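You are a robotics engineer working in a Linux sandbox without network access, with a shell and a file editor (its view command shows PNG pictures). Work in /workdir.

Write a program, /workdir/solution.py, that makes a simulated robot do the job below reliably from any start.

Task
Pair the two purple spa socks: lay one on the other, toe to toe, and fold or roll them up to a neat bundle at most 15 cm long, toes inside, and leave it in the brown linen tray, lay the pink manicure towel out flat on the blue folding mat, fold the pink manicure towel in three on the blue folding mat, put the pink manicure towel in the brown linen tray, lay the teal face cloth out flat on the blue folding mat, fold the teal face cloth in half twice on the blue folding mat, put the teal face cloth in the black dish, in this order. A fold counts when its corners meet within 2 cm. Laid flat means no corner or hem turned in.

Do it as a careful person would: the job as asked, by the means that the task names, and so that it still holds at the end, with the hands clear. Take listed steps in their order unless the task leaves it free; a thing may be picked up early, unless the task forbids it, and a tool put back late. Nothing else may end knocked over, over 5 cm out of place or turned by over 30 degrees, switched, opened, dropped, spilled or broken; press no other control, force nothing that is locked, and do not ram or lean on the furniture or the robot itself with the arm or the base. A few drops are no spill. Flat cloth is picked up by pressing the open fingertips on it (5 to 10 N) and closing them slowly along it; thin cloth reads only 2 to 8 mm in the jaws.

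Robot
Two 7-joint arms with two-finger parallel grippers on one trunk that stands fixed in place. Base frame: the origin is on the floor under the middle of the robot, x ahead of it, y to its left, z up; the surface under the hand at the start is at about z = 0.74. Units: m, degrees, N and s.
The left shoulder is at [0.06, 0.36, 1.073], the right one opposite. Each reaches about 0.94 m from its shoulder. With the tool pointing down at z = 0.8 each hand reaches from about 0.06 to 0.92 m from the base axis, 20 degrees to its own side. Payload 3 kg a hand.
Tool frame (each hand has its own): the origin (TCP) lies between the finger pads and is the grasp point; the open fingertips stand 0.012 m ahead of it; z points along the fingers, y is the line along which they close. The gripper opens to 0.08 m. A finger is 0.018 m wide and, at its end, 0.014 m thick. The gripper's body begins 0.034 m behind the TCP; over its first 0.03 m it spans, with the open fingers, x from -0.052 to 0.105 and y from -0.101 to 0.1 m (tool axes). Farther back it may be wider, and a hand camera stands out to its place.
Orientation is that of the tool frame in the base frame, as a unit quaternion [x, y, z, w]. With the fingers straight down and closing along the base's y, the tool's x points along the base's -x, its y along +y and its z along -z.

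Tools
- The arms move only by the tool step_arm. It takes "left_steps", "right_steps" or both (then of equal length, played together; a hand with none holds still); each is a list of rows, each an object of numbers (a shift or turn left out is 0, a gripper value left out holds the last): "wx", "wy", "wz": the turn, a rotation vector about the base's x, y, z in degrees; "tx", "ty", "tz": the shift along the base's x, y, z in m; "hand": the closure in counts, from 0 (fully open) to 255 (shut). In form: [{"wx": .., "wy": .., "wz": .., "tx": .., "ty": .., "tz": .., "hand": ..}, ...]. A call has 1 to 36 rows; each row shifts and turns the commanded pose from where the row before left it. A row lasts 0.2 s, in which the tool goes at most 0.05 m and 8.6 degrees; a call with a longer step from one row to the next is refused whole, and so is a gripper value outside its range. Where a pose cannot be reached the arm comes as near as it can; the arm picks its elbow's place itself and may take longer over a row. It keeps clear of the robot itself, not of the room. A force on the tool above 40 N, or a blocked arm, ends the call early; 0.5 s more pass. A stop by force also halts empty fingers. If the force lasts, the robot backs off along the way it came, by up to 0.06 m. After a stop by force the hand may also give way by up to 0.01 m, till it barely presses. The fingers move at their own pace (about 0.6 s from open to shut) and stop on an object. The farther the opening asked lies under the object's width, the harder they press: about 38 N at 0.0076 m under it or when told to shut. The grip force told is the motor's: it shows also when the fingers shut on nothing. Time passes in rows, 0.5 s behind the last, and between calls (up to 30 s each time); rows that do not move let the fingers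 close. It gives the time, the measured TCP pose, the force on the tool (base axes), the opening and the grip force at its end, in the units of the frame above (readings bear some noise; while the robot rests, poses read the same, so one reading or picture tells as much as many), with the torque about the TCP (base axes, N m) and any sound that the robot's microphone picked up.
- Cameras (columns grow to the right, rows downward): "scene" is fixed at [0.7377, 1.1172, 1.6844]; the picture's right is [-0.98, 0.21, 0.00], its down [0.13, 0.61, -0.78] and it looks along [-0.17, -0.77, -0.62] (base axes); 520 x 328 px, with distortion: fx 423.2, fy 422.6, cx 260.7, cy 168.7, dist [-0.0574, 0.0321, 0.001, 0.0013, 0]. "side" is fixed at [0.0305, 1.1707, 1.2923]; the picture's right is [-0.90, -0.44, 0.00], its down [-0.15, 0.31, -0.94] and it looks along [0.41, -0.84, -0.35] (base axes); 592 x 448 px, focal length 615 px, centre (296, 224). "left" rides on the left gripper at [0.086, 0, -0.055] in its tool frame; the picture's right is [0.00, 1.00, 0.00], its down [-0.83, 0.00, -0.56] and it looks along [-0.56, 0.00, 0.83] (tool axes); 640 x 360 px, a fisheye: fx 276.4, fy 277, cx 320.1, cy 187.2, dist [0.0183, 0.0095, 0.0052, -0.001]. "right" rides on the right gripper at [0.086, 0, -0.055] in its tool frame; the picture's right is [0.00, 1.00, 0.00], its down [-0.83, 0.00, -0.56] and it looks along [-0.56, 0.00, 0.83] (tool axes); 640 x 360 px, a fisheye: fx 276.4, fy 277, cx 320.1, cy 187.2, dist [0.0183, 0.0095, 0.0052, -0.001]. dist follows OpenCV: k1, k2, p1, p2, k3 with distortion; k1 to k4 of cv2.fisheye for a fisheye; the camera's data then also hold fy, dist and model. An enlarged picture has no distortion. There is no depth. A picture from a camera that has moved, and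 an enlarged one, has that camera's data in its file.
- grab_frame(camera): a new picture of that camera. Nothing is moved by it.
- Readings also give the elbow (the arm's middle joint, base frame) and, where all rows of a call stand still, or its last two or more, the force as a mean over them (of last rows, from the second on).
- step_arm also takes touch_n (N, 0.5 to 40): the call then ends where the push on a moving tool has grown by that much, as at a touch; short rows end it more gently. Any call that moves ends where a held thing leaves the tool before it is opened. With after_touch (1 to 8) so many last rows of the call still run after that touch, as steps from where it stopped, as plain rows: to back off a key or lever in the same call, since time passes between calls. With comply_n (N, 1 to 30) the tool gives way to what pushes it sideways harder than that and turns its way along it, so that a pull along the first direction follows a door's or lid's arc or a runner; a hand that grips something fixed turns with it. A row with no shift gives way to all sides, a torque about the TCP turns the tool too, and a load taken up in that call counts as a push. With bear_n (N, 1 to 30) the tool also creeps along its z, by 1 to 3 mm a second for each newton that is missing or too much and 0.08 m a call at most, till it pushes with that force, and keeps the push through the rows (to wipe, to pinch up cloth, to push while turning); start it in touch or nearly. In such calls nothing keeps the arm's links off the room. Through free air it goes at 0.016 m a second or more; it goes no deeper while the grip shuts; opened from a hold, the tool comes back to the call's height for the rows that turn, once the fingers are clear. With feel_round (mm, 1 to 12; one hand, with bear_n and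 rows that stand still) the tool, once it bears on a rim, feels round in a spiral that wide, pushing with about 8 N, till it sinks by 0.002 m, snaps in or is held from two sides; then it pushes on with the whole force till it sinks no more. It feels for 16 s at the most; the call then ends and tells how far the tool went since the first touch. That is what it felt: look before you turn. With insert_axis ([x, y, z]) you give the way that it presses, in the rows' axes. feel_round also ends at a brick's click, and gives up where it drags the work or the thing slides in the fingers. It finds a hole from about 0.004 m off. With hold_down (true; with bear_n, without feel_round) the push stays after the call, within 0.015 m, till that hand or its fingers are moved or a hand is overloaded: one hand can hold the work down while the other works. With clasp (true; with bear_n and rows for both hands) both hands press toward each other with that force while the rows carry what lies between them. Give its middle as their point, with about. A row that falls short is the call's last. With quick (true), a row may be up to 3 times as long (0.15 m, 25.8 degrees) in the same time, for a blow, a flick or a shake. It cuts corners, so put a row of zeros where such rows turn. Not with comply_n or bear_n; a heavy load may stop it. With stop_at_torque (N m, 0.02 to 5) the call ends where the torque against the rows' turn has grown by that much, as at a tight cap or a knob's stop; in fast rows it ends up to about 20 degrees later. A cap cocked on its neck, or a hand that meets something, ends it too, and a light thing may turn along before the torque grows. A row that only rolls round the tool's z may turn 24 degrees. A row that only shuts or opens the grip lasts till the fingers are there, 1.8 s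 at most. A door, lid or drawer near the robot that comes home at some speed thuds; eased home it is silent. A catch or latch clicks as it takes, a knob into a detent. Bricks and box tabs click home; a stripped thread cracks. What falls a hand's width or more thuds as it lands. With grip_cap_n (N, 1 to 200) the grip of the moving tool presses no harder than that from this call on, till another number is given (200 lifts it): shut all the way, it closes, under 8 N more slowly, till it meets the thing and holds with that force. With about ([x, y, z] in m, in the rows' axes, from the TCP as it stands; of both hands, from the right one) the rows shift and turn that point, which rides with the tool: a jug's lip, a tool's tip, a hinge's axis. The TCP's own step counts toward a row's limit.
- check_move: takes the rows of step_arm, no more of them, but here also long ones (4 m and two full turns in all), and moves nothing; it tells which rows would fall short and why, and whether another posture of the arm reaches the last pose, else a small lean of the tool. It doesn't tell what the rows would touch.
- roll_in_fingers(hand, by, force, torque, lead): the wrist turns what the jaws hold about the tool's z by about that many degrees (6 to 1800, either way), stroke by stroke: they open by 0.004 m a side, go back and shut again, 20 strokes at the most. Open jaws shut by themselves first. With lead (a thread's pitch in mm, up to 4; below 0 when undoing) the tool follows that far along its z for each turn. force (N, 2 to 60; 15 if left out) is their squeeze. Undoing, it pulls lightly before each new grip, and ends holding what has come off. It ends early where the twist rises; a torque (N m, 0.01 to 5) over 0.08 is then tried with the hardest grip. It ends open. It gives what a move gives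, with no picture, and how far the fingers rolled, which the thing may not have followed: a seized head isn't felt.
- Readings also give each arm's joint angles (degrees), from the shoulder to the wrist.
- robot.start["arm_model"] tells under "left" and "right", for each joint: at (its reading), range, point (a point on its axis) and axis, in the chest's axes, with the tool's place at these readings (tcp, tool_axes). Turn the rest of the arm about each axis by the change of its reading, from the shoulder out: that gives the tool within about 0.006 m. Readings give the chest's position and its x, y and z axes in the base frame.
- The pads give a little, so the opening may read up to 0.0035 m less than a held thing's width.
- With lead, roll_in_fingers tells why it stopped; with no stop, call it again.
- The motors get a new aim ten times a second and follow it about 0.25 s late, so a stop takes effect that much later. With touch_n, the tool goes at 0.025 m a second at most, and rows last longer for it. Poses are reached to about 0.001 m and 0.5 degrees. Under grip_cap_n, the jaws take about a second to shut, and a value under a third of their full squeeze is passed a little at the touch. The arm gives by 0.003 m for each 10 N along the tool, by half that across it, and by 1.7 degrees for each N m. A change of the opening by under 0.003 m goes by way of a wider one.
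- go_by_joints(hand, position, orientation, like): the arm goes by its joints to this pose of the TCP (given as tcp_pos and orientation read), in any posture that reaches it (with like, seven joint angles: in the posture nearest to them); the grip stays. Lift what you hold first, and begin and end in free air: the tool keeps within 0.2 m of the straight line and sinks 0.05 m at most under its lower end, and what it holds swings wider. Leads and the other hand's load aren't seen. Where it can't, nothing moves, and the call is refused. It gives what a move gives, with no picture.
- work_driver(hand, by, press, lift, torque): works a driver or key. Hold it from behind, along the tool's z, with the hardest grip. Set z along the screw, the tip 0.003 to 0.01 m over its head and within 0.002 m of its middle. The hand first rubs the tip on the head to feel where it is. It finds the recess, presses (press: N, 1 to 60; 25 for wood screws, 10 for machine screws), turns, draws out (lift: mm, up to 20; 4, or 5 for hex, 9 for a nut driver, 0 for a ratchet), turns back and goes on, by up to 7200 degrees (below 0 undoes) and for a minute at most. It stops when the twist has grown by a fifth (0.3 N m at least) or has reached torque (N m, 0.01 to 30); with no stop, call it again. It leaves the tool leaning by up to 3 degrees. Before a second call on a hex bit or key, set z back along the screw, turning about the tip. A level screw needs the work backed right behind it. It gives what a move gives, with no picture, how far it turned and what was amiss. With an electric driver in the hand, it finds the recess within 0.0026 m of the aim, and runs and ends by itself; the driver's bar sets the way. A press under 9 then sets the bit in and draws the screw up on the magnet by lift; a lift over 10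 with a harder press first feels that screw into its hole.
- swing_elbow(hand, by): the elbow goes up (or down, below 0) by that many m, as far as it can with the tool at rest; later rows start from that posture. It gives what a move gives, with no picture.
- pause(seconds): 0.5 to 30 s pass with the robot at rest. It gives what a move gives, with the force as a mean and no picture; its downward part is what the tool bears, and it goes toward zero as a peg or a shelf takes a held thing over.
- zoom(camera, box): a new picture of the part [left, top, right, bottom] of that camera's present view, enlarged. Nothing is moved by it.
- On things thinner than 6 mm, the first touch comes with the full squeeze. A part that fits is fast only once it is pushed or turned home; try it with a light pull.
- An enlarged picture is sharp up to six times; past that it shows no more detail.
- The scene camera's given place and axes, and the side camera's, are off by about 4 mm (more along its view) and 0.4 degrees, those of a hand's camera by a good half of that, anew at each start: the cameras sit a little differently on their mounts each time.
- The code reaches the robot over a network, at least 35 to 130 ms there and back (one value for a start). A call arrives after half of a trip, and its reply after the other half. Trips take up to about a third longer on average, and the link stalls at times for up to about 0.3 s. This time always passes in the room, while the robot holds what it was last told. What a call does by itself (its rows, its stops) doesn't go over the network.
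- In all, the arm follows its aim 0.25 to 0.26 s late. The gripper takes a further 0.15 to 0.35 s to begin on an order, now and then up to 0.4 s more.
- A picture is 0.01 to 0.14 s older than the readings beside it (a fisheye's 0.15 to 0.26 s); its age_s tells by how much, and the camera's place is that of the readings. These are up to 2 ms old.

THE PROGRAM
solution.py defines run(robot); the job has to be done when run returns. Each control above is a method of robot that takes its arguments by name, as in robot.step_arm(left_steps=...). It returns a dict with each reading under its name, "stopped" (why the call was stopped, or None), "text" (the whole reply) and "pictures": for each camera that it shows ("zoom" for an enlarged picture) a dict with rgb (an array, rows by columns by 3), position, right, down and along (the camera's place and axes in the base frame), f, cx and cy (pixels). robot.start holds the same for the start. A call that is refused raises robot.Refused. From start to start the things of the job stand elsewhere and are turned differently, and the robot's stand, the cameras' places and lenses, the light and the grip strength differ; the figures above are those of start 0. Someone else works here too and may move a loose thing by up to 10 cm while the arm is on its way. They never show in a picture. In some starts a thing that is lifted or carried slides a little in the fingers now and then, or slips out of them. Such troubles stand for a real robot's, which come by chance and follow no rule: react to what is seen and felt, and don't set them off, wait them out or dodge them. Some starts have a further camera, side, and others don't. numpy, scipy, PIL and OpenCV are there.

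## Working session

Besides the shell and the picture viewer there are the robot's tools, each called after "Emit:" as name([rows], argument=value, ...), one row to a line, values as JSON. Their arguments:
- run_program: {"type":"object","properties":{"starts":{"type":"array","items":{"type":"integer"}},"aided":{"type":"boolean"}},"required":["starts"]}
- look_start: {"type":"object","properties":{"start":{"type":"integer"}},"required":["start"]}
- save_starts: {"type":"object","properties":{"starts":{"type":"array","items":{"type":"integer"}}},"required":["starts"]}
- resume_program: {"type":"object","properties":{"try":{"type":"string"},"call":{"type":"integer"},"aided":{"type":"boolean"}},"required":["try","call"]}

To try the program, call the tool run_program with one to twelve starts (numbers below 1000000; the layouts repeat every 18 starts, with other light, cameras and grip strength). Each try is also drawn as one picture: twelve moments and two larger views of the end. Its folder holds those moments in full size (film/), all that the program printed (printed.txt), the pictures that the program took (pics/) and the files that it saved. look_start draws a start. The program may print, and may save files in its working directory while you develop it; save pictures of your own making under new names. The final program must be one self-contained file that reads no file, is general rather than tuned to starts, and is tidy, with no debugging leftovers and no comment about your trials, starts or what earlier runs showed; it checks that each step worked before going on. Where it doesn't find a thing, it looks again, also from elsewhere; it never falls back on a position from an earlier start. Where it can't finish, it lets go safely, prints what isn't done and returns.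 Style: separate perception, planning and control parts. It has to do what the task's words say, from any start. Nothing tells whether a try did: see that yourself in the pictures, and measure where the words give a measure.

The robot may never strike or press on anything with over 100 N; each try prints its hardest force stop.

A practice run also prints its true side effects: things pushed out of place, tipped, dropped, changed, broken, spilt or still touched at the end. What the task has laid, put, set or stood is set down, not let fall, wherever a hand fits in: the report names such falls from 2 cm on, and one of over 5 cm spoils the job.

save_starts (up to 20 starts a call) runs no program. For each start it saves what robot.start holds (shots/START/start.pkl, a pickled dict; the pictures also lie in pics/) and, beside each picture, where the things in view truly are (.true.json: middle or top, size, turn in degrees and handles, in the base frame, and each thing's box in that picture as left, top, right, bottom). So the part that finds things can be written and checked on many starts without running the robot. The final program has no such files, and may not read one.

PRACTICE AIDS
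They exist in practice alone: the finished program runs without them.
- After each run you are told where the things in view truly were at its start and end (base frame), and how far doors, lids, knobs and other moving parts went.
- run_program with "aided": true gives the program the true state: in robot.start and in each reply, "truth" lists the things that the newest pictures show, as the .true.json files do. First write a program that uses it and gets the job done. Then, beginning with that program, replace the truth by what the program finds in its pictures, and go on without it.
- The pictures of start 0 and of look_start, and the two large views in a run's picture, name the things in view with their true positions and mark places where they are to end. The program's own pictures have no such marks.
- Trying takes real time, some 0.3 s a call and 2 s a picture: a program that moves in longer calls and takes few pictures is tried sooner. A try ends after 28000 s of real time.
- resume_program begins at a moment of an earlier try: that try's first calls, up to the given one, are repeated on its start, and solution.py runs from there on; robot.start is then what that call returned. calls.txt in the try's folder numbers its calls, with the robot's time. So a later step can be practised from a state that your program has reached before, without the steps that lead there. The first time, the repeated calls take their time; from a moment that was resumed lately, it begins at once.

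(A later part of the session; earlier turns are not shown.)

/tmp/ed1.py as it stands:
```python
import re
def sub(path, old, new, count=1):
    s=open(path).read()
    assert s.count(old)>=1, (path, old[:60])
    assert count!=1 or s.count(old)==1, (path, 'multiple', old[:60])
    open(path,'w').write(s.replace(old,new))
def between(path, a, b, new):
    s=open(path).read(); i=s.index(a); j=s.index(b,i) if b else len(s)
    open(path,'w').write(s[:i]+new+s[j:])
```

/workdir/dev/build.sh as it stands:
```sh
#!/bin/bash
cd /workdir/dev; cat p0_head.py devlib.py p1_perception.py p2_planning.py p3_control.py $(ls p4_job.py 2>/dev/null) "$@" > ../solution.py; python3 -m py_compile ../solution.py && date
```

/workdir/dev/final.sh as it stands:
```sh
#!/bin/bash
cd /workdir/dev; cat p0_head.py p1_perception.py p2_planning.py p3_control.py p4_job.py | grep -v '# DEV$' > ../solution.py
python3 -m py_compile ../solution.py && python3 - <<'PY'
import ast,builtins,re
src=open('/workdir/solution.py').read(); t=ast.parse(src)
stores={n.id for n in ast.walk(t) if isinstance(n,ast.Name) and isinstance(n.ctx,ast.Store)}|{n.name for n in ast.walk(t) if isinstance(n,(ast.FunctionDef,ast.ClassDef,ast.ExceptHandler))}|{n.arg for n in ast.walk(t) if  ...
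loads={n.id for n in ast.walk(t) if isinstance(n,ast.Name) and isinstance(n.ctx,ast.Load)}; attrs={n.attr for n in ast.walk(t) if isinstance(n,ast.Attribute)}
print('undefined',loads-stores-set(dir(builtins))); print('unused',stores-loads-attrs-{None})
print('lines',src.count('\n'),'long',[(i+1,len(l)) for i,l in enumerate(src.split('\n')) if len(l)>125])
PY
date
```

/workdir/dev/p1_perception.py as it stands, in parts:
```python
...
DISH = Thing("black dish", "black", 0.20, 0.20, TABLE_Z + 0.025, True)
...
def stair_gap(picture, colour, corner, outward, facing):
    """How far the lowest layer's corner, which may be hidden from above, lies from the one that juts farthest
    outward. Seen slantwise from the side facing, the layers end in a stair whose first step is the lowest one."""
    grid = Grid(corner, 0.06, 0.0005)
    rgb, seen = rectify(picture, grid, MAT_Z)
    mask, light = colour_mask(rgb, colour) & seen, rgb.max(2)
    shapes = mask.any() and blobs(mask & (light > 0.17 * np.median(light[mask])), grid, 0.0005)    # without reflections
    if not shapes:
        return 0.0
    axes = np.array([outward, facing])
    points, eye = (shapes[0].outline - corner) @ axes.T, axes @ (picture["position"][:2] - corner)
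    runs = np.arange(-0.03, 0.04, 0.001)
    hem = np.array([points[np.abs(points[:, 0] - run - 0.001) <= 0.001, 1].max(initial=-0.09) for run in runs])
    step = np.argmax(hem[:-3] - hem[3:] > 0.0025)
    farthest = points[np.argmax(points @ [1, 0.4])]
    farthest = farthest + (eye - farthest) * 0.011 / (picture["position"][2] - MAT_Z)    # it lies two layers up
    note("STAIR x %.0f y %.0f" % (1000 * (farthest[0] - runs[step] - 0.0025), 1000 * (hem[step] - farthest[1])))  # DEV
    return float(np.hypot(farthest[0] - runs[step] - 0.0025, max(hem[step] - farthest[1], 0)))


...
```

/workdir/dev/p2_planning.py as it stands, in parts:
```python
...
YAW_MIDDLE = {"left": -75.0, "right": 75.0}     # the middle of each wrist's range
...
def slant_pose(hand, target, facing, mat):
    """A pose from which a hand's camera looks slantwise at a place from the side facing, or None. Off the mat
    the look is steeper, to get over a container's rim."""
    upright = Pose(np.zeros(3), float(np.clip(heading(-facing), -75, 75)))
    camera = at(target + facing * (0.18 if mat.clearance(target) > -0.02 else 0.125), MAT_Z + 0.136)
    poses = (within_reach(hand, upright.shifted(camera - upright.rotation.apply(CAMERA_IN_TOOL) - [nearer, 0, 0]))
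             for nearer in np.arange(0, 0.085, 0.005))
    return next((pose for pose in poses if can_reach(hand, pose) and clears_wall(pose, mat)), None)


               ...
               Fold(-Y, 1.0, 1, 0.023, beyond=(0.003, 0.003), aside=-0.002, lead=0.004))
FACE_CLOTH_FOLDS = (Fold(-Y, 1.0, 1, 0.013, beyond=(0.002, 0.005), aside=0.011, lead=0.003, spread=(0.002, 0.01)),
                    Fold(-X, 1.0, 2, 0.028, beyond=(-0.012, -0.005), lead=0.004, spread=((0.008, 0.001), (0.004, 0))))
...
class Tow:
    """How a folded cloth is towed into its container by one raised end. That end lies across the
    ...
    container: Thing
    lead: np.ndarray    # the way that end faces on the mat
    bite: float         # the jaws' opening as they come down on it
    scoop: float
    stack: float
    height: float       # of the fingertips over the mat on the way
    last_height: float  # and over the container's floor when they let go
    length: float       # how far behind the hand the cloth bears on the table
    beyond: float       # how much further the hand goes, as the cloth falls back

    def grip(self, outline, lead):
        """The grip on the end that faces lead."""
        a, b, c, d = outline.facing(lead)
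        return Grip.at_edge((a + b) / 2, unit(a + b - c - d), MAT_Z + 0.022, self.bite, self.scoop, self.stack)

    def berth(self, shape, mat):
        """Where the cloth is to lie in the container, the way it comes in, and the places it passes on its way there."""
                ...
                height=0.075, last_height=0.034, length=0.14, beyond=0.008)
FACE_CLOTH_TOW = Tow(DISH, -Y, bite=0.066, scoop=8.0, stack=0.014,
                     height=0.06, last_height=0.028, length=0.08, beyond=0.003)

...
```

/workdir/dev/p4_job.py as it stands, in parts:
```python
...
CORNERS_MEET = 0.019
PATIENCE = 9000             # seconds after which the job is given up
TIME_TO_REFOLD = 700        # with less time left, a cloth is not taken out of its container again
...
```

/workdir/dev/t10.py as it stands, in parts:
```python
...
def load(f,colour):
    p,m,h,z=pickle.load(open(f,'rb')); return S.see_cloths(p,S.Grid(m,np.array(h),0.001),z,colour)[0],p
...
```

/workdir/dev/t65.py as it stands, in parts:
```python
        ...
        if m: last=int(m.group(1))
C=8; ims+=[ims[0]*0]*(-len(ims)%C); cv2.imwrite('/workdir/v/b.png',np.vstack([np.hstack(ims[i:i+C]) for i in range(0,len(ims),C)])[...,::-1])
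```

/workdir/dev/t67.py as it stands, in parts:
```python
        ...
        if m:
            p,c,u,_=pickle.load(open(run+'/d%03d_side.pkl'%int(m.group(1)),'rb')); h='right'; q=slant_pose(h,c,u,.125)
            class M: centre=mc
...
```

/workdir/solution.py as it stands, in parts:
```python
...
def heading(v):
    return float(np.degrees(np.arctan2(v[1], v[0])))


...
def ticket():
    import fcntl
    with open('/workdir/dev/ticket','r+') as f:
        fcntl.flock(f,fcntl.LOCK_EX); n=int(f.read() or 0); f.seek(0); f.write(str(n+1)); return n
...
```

```bash
cd /workdir; python3 - <<'EOF'
import glob,re
rows=[]
for run in sorted(glob.glob('runs/025_*')):
    cur=None; st=''; p=''; top=stair=''; f1=''
    for l in open(run+'/log.txt'):
        t=l.split('] ',1)[-1].strip()
        if t.startswith('CYCLE'): c=t.split()[-1]
        if t.startswith('FLAP 1'): f1=re.sub(r'\.0|\s','',t[7:].split('gap')[0])
        if t.startswith('stopped'): st+='!' if 'force' in t else '?'
        if t.startswith('pinch'): p=re.sub(r'\s','',t[16:-1])
        if t.startswith('TOP'): top=t[4:]
        if t.startswith('STAIR'): stair=t[6:].replace('x ','x').replace(' y ','y')
        if t.startswith('no slant'): stair='NONE'
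        if t.startswith('VARIANT'): cur[0]=t[8:]
        if t.startswith('MEET'):
            if 'mat' in t: cur=['-',run.split('start')[1]+'.'+c,f1]; rows.append(cur); cur.append('t%s %s'%(top,stair))
            else: cur.append('| %s%s t%s %s'%(st,p,top,stair))
            st=top=stair=''
for r in sorted(rows): print(*r)
EOF
grep -h -B1 -A1 'stopped' runs/025_start94/log.txt | cut -c1-210 | head -12; grep -h -E 'Error|Unfinished' runs/025_*/log.txt | sort | uniq -c
```

```text
0.066 15.0 100.1 [[-0,-2],[9,-2]] t14 x7y-1 | !(0.7666,0.015,29.4,10.3) t17 x7y-2 | !(0.7646,0.0122,25.9,5.8) t21 x11y4
0.066 15.0 101.0 [[2,7],[5,7]] t9 x12y-9 | !(0.765,0.0127,19.2,4.3) t11 x14y3 | !(0.7651,0.0154,20.6,6.4) t12 x20y0
0.066 15.0 91.1 [[-5,-3],[4,-3]] t15 x9y-5 | (0.7658,0.0137,21.1,13.0) t22 x10y-2 | !(0.766,0.0146,23.3,7.0) t14 x15y11
0.066 15.0 92.0 None t  | !(0.7653,0.0127,26.4,8.1) t  | !(0.7656,0.0136,24.0,6.9) t 
0.066 15.0 94.1 [[-6,3],[12,3]] t19 x-2y-15 | !(0.7667,0.0142,24.8,8.3) t15 x14y13 | !(0.7666,0.0113,24.9,9.1) t42 x13y7
0.066 15.0 95.1 [[7,7],[14,7]] t12 x9y-2 | (0.7637,0.0176,32.5,13.1) t18  | !(0.7648,0.0142,31.2,5.1) t22 x22y11
0.066 15.0 97.1 [[4,2],[4,2]] t5 x11y-7 | !(0.7654,0.0115,29.8,5.2) t7 x12y-2 | !(0.7646,0.0116,29.8,4.5) t9 x15y-0
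0.066 15.0 98.0 [[2,4],[12,4]] t4 x10y-3 | !(0.7669,0.0138,41.2,8.5) t9 x16y-0 | !(0.7655,0.0121,36.3,9.1) t13 x22y11
0.078 15.0 100.0 [[-4,-2],[2,-2]] t17 x7y-10 | !(0.7665,0.0151,30.2,5.1) t16 x8y-4 | !(0.7655,0.0111,30.2,6.1) t15 x9y0
0.078 15.0 90.1 [[-2,7],[7,7]] t14 x12y-8 | (0.7622,0.0162,38.9,12.5) t14 x20y-6 | !(0.7653,0.0152,39.9,3.9) t16 x30y0
0.078 15.0 91.0 [[4,1],[4,1]] t12  | (0.7625,0.0157,22.3,11.3) t14  | !(0.7652,0.0132,21.1,5.3) t37 x26y14
0.078 15.0 93.1 [[2,7],[6,7]] t7 x-1y-14 | !(0.7663,0.0141,28.8,8.3) t16 x-1y-13 | !(0.7659,0.0119,29.3,7.8) t45 x26y27
0.078 15.0 94.0 [[1,10],[-2,10]] t11 x0y-13 | !(0.7652,0.0164,25.2,3.9) t11  | !(0.7647,0.0165,26.1,3.9) t13 x16y0
0.078 15.0 96.1 [[-1,1],[4,1]] t12 x6y-12 | !(0.7668,0.0131,29.5,10.1) t20 x8y5 | !(0.767,0.0142,28.2,7.4) t44 x25y38
0.078 15.0 97.0 [[-1,1],[5,1]] t14 x-1y-14 | !(0.7666,0.0134,28.7,9.3) t13 x11y0 | !(0.7674,0.0124,29.8,8.1) t16 x10y0
0.078 15.0 98.2 [[2,0],[6,0]] t11 x6y-8 | !(0.7655,0.0116,42.6,6.3) t16 x-1y-13 | !(0.7652,0.0116,43.3,5.3) t13 x12y15
0.078 15.0 99.1 [[-4,3],[10,3]] t14 x10y-8 | !(0.7654,0.0109,42.7,5.5) t16 x9y0 | !(0.7669,0.0132,39.4,7.5) t23 x22y17
0.078 9.0 100.2 [[-0,-1],[2,-1]] t9 x10y-3 | !(0.7662,0.0144,27.6,5.5) t24 x-0y-11 | (0.7654,0.013,28.6,6.1) t48 x-1y-5
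0.078 9.0 101.1 [[-5,9],[-0,9]] t16 x4y-2 | (0.7628,0.0188,19.6,6.5) t15 x17y4 | (0.7668,0.0165,20.6,7.2) t19 x13y4
0.078 9.0 90.0 [[6,4],[2,4]] t3 x-1y-14 | (0.7659,0.015,36.8,6.6) t4  | (0.7639,0.0157,39.2,5.1) t9 x25y-3
0.078 9.0 91.2 [[-1,1],[9,1]] t13 x-2y-14 | (0.7646,0.0173,22.8,6.8) t9 x10y-11 | (0.7649,0.0169,20.2,7.9) t11 x18y-4
0.078 9.0 92.1 [[16,9],[17,9]] t5 x20y-1 | (0.7641,0.0145,23.4,6.4) t10 x17y-3 | (0.7633,0.0161,22.8,6.3) t2 x18y4
0.078 9.0 93.0 [[1,-1],[9,-1]] t4 x-1y-14 | !(0.7679,0.0152,30.1,4.7) t15 x11y-4 | (0.7675,0.0152,30.0,9.8) t14 x14y1
0.078 9.0 94.2 [[-4,-1],[-1,-1]] t14 x-1y-14 | (0.7632,0.0147,23.7,6.4) t21 x7y-7 | (0.7641,0.0154,24.9,6.0) t15 x11y-5
0.078 9.0 96.0 [[-3,-8],[-3,-8]] t12 x6y-3 | (0.7633,0.0172,30.4,7.2) t9 x10y4 | (0.7625,0.0168,27.7,6.7) t19 x13y11
0.078 9.0 97.2 [[-0,0],[5,0]] t7 x4y-11
0.078 9.0 98.1 [[2,4],[12,4]] t  | (0.7632,0.0077,38.3,7.6) t  | (0.7611,0.008,34.1,7.2) t 
0.078 9.0 99.0 [[-0,3],[3,3]] t12  | (0.7645,0.0147,43.4,5.6) t13  | (0.7691,0.0122,41.0,11.3) t13 x18y6
[191|404s] VARIANT 0.078 15.0
[199|421s] stopped: stopped in row 7 (right hand): the force on the tool passed its limit at 40 N (the readings are from after the stop); the commande
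[201|428s] pinch {'right': (0.7652, 0.0164, 25.2, 3.9)}
--
[216|474s] MEET short True
[228|504s] stopped: stopped in row 3 (right hand): the force on the tool passed its limit at 40 N (the readings are from after the stop); the commande
[231|527s] pinch {'right': (0.7647, 0.0165, 26.1, 3.9)}
--
[451|1172s] VARIANT 0.066 15.0
[458|1190s] stopped: stopped in row 3 (right hand): the force on the tool passed its limit at 40 N (the readings are from after the stop); the commande
[461|1204s] pinch {'right': (0.7667, 0.0142, 24.8, 8.3)}
--
      3     if time.time()-_D['t0']>2330: raise Unfinished('time cap')
      3 <run_path>.Unfinished: time cap
```

```bash
cd /workdir; cat > dev/t69.py <<'EOF'
import sys,glob,pickle,re,os; sys.path.insert(0,'/workdir'); os.chdir('/tmp')
import solution; from solution import *
ims=[]
for run in sorted(glob.glob('/workdir/runs/025_*')):
    d=None; var=''
    for l in open(run+'/log.txt'):
        t=l.split('] ',1)[-1].strip()
        if t.startswith('CYCLE'): c=t.split()[-1]; var=''
        if t.startswith('VARIANT'): var=t[8:]
        if t.startswith('SIDE'): d=int(t[5:]); st=''
        if t.startswith('STAIR'): st=t[6:]
        if t.startswith('stopped') and var=='0.078 9.0': print(run[-3:],t[:40])
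        if t.startswith('MEET') and d:
            if not st or (var=='0.078 9.0' and 'dish' in t):
                im=pickle.load(open(run+'/d%03d_side.pkl'%d,'rb'))[0]['rgb']; im=cv2.resize(im,(290,210),interpolation=cv2.INTER_AREA); im=np.clip(im*1.3,0,255).astype(np.uint8)
                cv2.putText(im,run.split('start')[1]+'.'+c+t[4:10]+' '+st,(3,203),0,0.5,(255,255,0),1); ims.append((bool(st),len(ims),im))
            d=None
ims=[i[2] for i in sorted(ims,key=lambda i:i[:2])]
C=6; ims+=[ims[0]*0]*(-len(ims)%C); cv2.imwrite('/workdir/v/b.png',np.vstack([np.hstack(ims[i:i+C]) for i in range(0,len(ims),C)])[...,::-1])
EOF
python3 dev/t69.py; sed -n '/CYCLE 1/,/CYCLE 2/p' runs/025_start98/log.txt | sed -n '/FLAT/,$p' | grep -vE 'TRUE|dump|truth|weave' | cut -c1-190 | head -24; cat runs/025_*/log.txt | grep -E 'CYCLE|FLAP 0|SECOND' | awk '/FLAP 0/{l=$0} /CYCLE/{if(l)print l; l=""} /SECOND/{l=""}' | cut -c1-100
```

```text
100 stopped: stopped in row 9 (right hand): 
t93 stopped: stopped in row 11 (right hand):
[372|1018s] FLAT
[383|1039s] pinch {'left': (0.7601, 0.0043, 43.1, 9.5), 'right': (0.76, 0.0043, 30.9, 7.1)}
[396|1071s] twisted left 0.17 [149.7, -42.4, -97.5, 103.3, -24.2, 85.6, 60.3]
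[400|1075s] by joints left [27.1, 12.2, 9.4, 104.1, 11.2, 81.6, 33.4] 0.008
[400|1076s] pic 17 teal_fold
[400|1076s] FLAP 0 [[3.0, 4.0], [-15.0, 4.0]] gap 0.0222 misfit 0.0196 [ 0.     -0.001   0.0196  0.0032] stray 0.0042 top 0.7512 0.7577 [  3. -15.]
[409|1092s] rub {'left': (array([0.5266, 0.0838, 0.7654]), 3.0, array([-0.0054,  0.0164])), 'right': (array([0.3296, 0.082 , 0.7656]), 2.7, array([-0.0054, -0.    ]))} 0.0
[410|1097s] rubbed {'left': (array([0.5209, 0.0992, 0.765 ]), [-0.1, -1.8, 2.7]), 'right': (array([0.3273, 0.0819, 0.7643]), [3.0, -2.0, 5.1])}
[420|1112s] pic 18 teal_nudged
[420|1112s] FLAP 0 [[2.0, 0.0], [-5.0, 0.0]] gap 0.0121 misfit 0.0139 [0.0025 0.0011 0.0139 0.0018] stray 0.0040 top 0.7516 0.7568 [ 2. -5.]
[429|1134s] pinch {'left': (0.7606, 0.0059, 17.1, 10.5)}
[437|1152s] pic 19 teal_fold
[446|1176s] pinch {'left': (0.7604, 0.0059, 27.9, 9.6)}
[454|1194s] pic 20 teal_fold
[464|1215s] pinch {'left': (0.7604, 0.0044, 43.1, 8.6)}
[471|1231s] pic 21 teal_fold
[481|1254s] pinch {'left': (0.7617, 0.0061, 26.1, 12.4)}
[488|1269s] pic 22 teal_fold
[488|1269s] SECOND False
[488|1269s] MEET mat False
[488|1269s] VARIANT 0.078 9.0
[500|1296s] pinch {'right': (0.7632, 0.0077, 38.3, 7.6)}
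[501|1303s] pic 23 raised
[512|1326s] cut off
[268|724s] FLAP 0 [[12.0, -1.0], [14.0, -1.0]] gap 0.0192 misfit 0.0069 [ 0.0027  0.004   0.0069 -0.
[662|1747s] FLAP 0 [[17.0, 1.0], [4.0, 1.0]] gap 0.0217 misfit 0.0127 [ 0.0127  0.001  -0.0029  0.00
```

View /workdir/v/b.png

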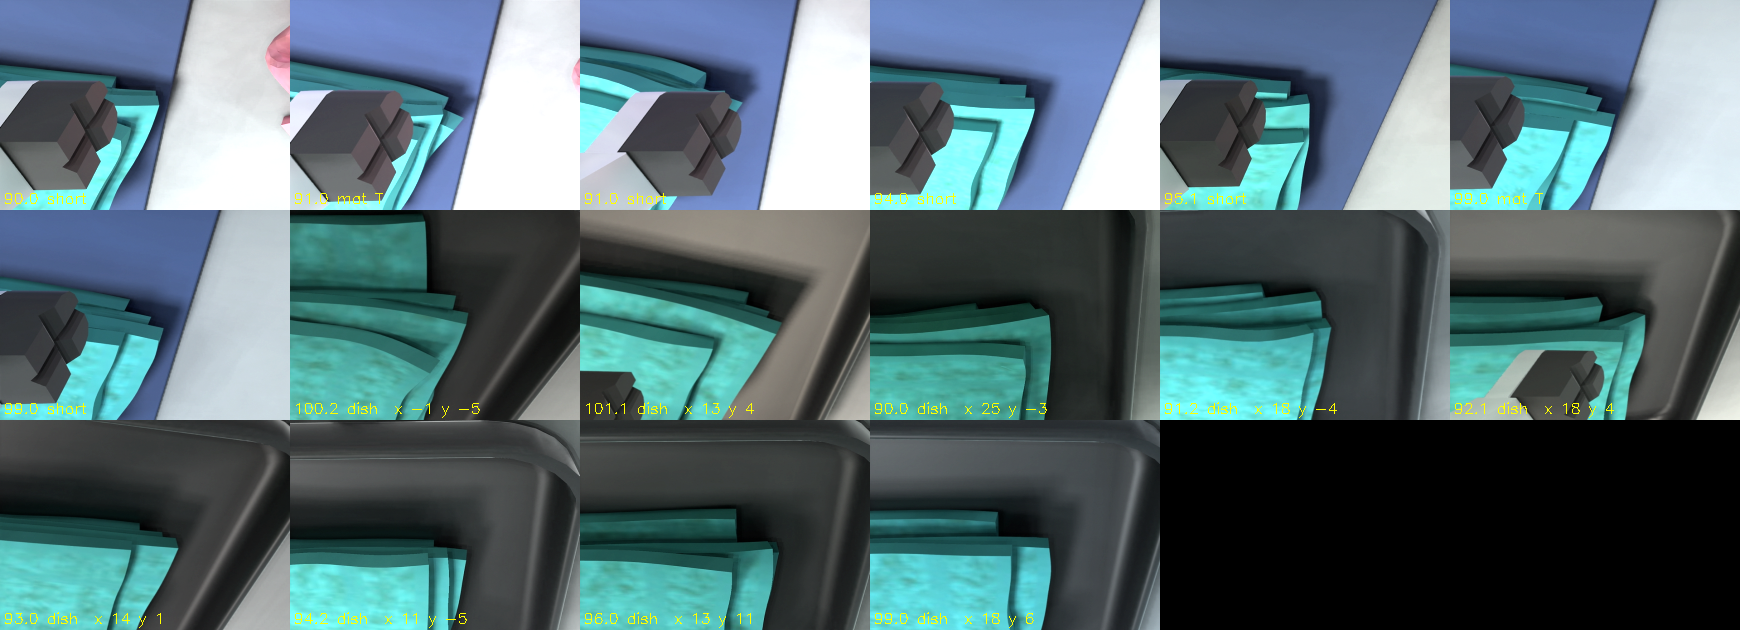

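```bash
cd /workdir; cat > /tmp/e.py <<'EOF'
import sys; sys.path.insert(0,'/tmp')
from ed1 import *
D='/workdir/dev/'
P=D+'p2_planning.py'
sub(P,'''float(np.clip(heading(-facing), -75, 75)))''','''float(np.clip(heading(-facing), YAW_MIDDLE[hand] - 150, YAW_MIDDLE[hand] + 150)))''')
sub(P,'''beyond=(0.002, 0.005), aside=0.011''','''beyond=(0.0, 0.002), aside=0.011''')
sub(P,'''Tow(DISH, -Y, bite=0.066''','''Tow(DISH, -Y, bite=0.078''')
sub(P,'''length=0.08, beyond=0.003)''','''length=0.08, beyond=-0.006)''')
sub(P,'''# how much further the hand goes, as the cloth falls back''','''# how much further the hand goes, as the cloth shifts when it is let go''')
P=D+'p1_perception.py'
sub(P,'''grid, 0.0005)    # without reflections''','''grid, 0.0002)    # without reflections''')
sub(P,'''hem[:-3] - hem[3:] > 0.0025)''','''hem[:-3] - hem[3:] > 0.002)''')
P=D+'p4_job.py'
sub(P,'''PATIENCE = 9000             #''','''PATIENCE = 10000            #''')
EOF
python3 /tmp/e.py; cd dev; ./build.sh r0.py
cat > t70.py <<'EOF'
import sys,glob,pickle,re,os; sys.path.insert(0,'/workdir'); os.chdir('/tmp')
import solution; from solution import *
out=[]; solution.note=lambda *a: out.append(a[0][6:]); n=0
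for run in sorted(glob.glob('/workdir/runs/025_*')):
    d=None
    for l in open(run+'/log.txt'):
        t=l.split('] ',1)[-1].strip()
        if t.startswith('SIDE'): d=int(t[5:]); st=''
        if t.startswith('STAIR'): st=t[6:]
        if t.startswith('MEET') and d:
            p,c,f,o=pickle.load(open(run+'/d%03d_side.pkl'%d,'rb')); out.append(''); stair_gap(p,'teal',c,o,f); n+=1; d=None
            if out[-1]!=st: print(run[-3:],t,st,'->',out[-1],end='; ')
print(n)
EOF
python3 t70.py & (NOADJ=1 timeout 25 python3 mock.py 72 019_start72 > /tmp/o1 2>&1; grep -vE '^\[' /tmp/o1 | head -30); wait
```

```text
100 MEET dish False x -1 y -5 -> x 0 y -5; 101 MEET mat True x 4 y -2 -> x 5 y -1; 101 MEET dish True x 13 y 4 -> x 14 y 4; t90 MEET mat True x -1 y -14 -> x 9 y -13; t91 MEET short True  -> x 1 y -13; t91 MEET mat True x -2 y -14 -> x -1 y -14; t93 MEET mat True x -1 y -14 -> x 6 y -12; t93 MEET mat True x -1 y -14 -> x -0 y -13; t94 MEET short True  -> x 5 y -5; t94 MEET mat True x -1 y -14 -> x 6 y -11; t94 MEET short False x 7 y -7 -> x 8 y -7; t95 MEET short True  -> x 7 y -6; t97 MEET dish True x 10 y 0 -> x 11 y 0; t97 MEET dish True x 15 y -0 -> x 16 y -0; t98 MEET short True x -1 y -13 -> x 0 y -13; t98 MEET dish False x 12 y 15 -> x 13 y 15; t99 MEET mat True  -> x 11 y 1; 76
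Done: pair the two purple spa socks
  the socks are 12.6 cm long
Done: fold the socks up to a bundle
  the socks are 11.6 cm long
  the socks are 11.7 cm long
Done: leave the bundle in the brown linen tray
Done: lay the pink manicure towel out flat
  the corners lie 1.5 cm apart
Done: fold the pink manicure towel
To be done again: fold the pink manicure towel
To be done again: lay the pink manicure towel out flat
Done: lay the pink manicure towel out flat
To be done again: lay the pink manicure towel out flat
Stopped: the pink manicure towel would not lie flat
Not done: lay the pink manicure towel out flat; fold the pink manicure towel; put the pink manicure towel in the brown linen tray; lay the teal face cloth out flat; fold the teal face cloth; put the teal face cloth in the black dish.

calls 736
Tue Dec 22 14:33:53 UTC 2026
```

```bash
cd /workdir/dev; grep -n -A12 'TOP 15' /tmp/mock_start72/log.txt | cut -c1-130 | head -16; grep -E 'pic [0-9]+ (pink|teal)' ../runs/019_start72/log.txt | awk '{printf "%s ",$4}' | cut -c1-400; echo; ls ../runs/019_start72/*pink.pkl | tail -4 | tr '\n' ' '; ./final.sh; grep -nE 'DEV|truth|note\(|dump\(|tag\(|spy\(|_D\[|open\(' ../solution.py; mkdir -p ../dev_026; cp p*.py ../solution.py ../dev_026/; md5sum ../solution.py
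```

```text
56:[309|5s] TOP 15
57-[309|6s] clearance -0.3909787249496496
58-[317|6s] pinch {'right': (0.783, 0.009, 30, 7.0)}
59-[322|6s] pic 3 carried
60-[325|6s] release [ 0.5378 -0.5726  0.79  ] 0 0.009
61-[333|6s]   < 19_start72/d023_pink.pkl
62-[333|6s] pic 4 stowed_s
63-[336|6s]   < 19_start72/d024_pink.pkl
64-[336|6s] flat? 0.344 [0.121 0.257 0.128 0.257] stray 0.0030 ridge 0.0132 base 0.7615 [28, 34, 34, 16]
65-[336|6s] trail out left [ 0.4591 -0.0105] 2.5 -140 [ 0.4925 -0.1715]
66-[342|6s] pinch {'left': (0.7793, 0.009, 30, 2.5)}
67-[362|6s]   < 19_start72/d025_pink.pkl
68-[362|6s] flat? 0.343 [0.121 0.256 0.128 0.258] stray 0.0034 ridge 0.0134 base 0.7609 [31, 29, 33, 8]
pink_look pink_unfurled pink_spread pink_spread pink_spread pink_fold pink_nudged pink_fold pink_nudged pink_nudged pink_nudged pink_stowed pink_look pink_plucked pink_spread pink_spread pink_stroked pink_fold pink_look pink_spread pink_stroked pink_fold pink_fold pink_fold pink_stowed teal_look teal_unfurled teal_unfurled teal_unfurled teal_unfurled teal_spread teal_unfurled teal_unfurled teal_un

../runs/019_start72/d039_pink.pkl ../runs/019_start72/d040_pink.pkl ../runs/019_start72/d041_pink.pkl ../runs/019_start72/d044_pink.pkl undefined set()
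unused {'_'}
lines 2219 long []
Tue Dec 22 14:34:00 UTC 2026
c3cba5f279211f7718516b3f902218c1  ../solution.py
```

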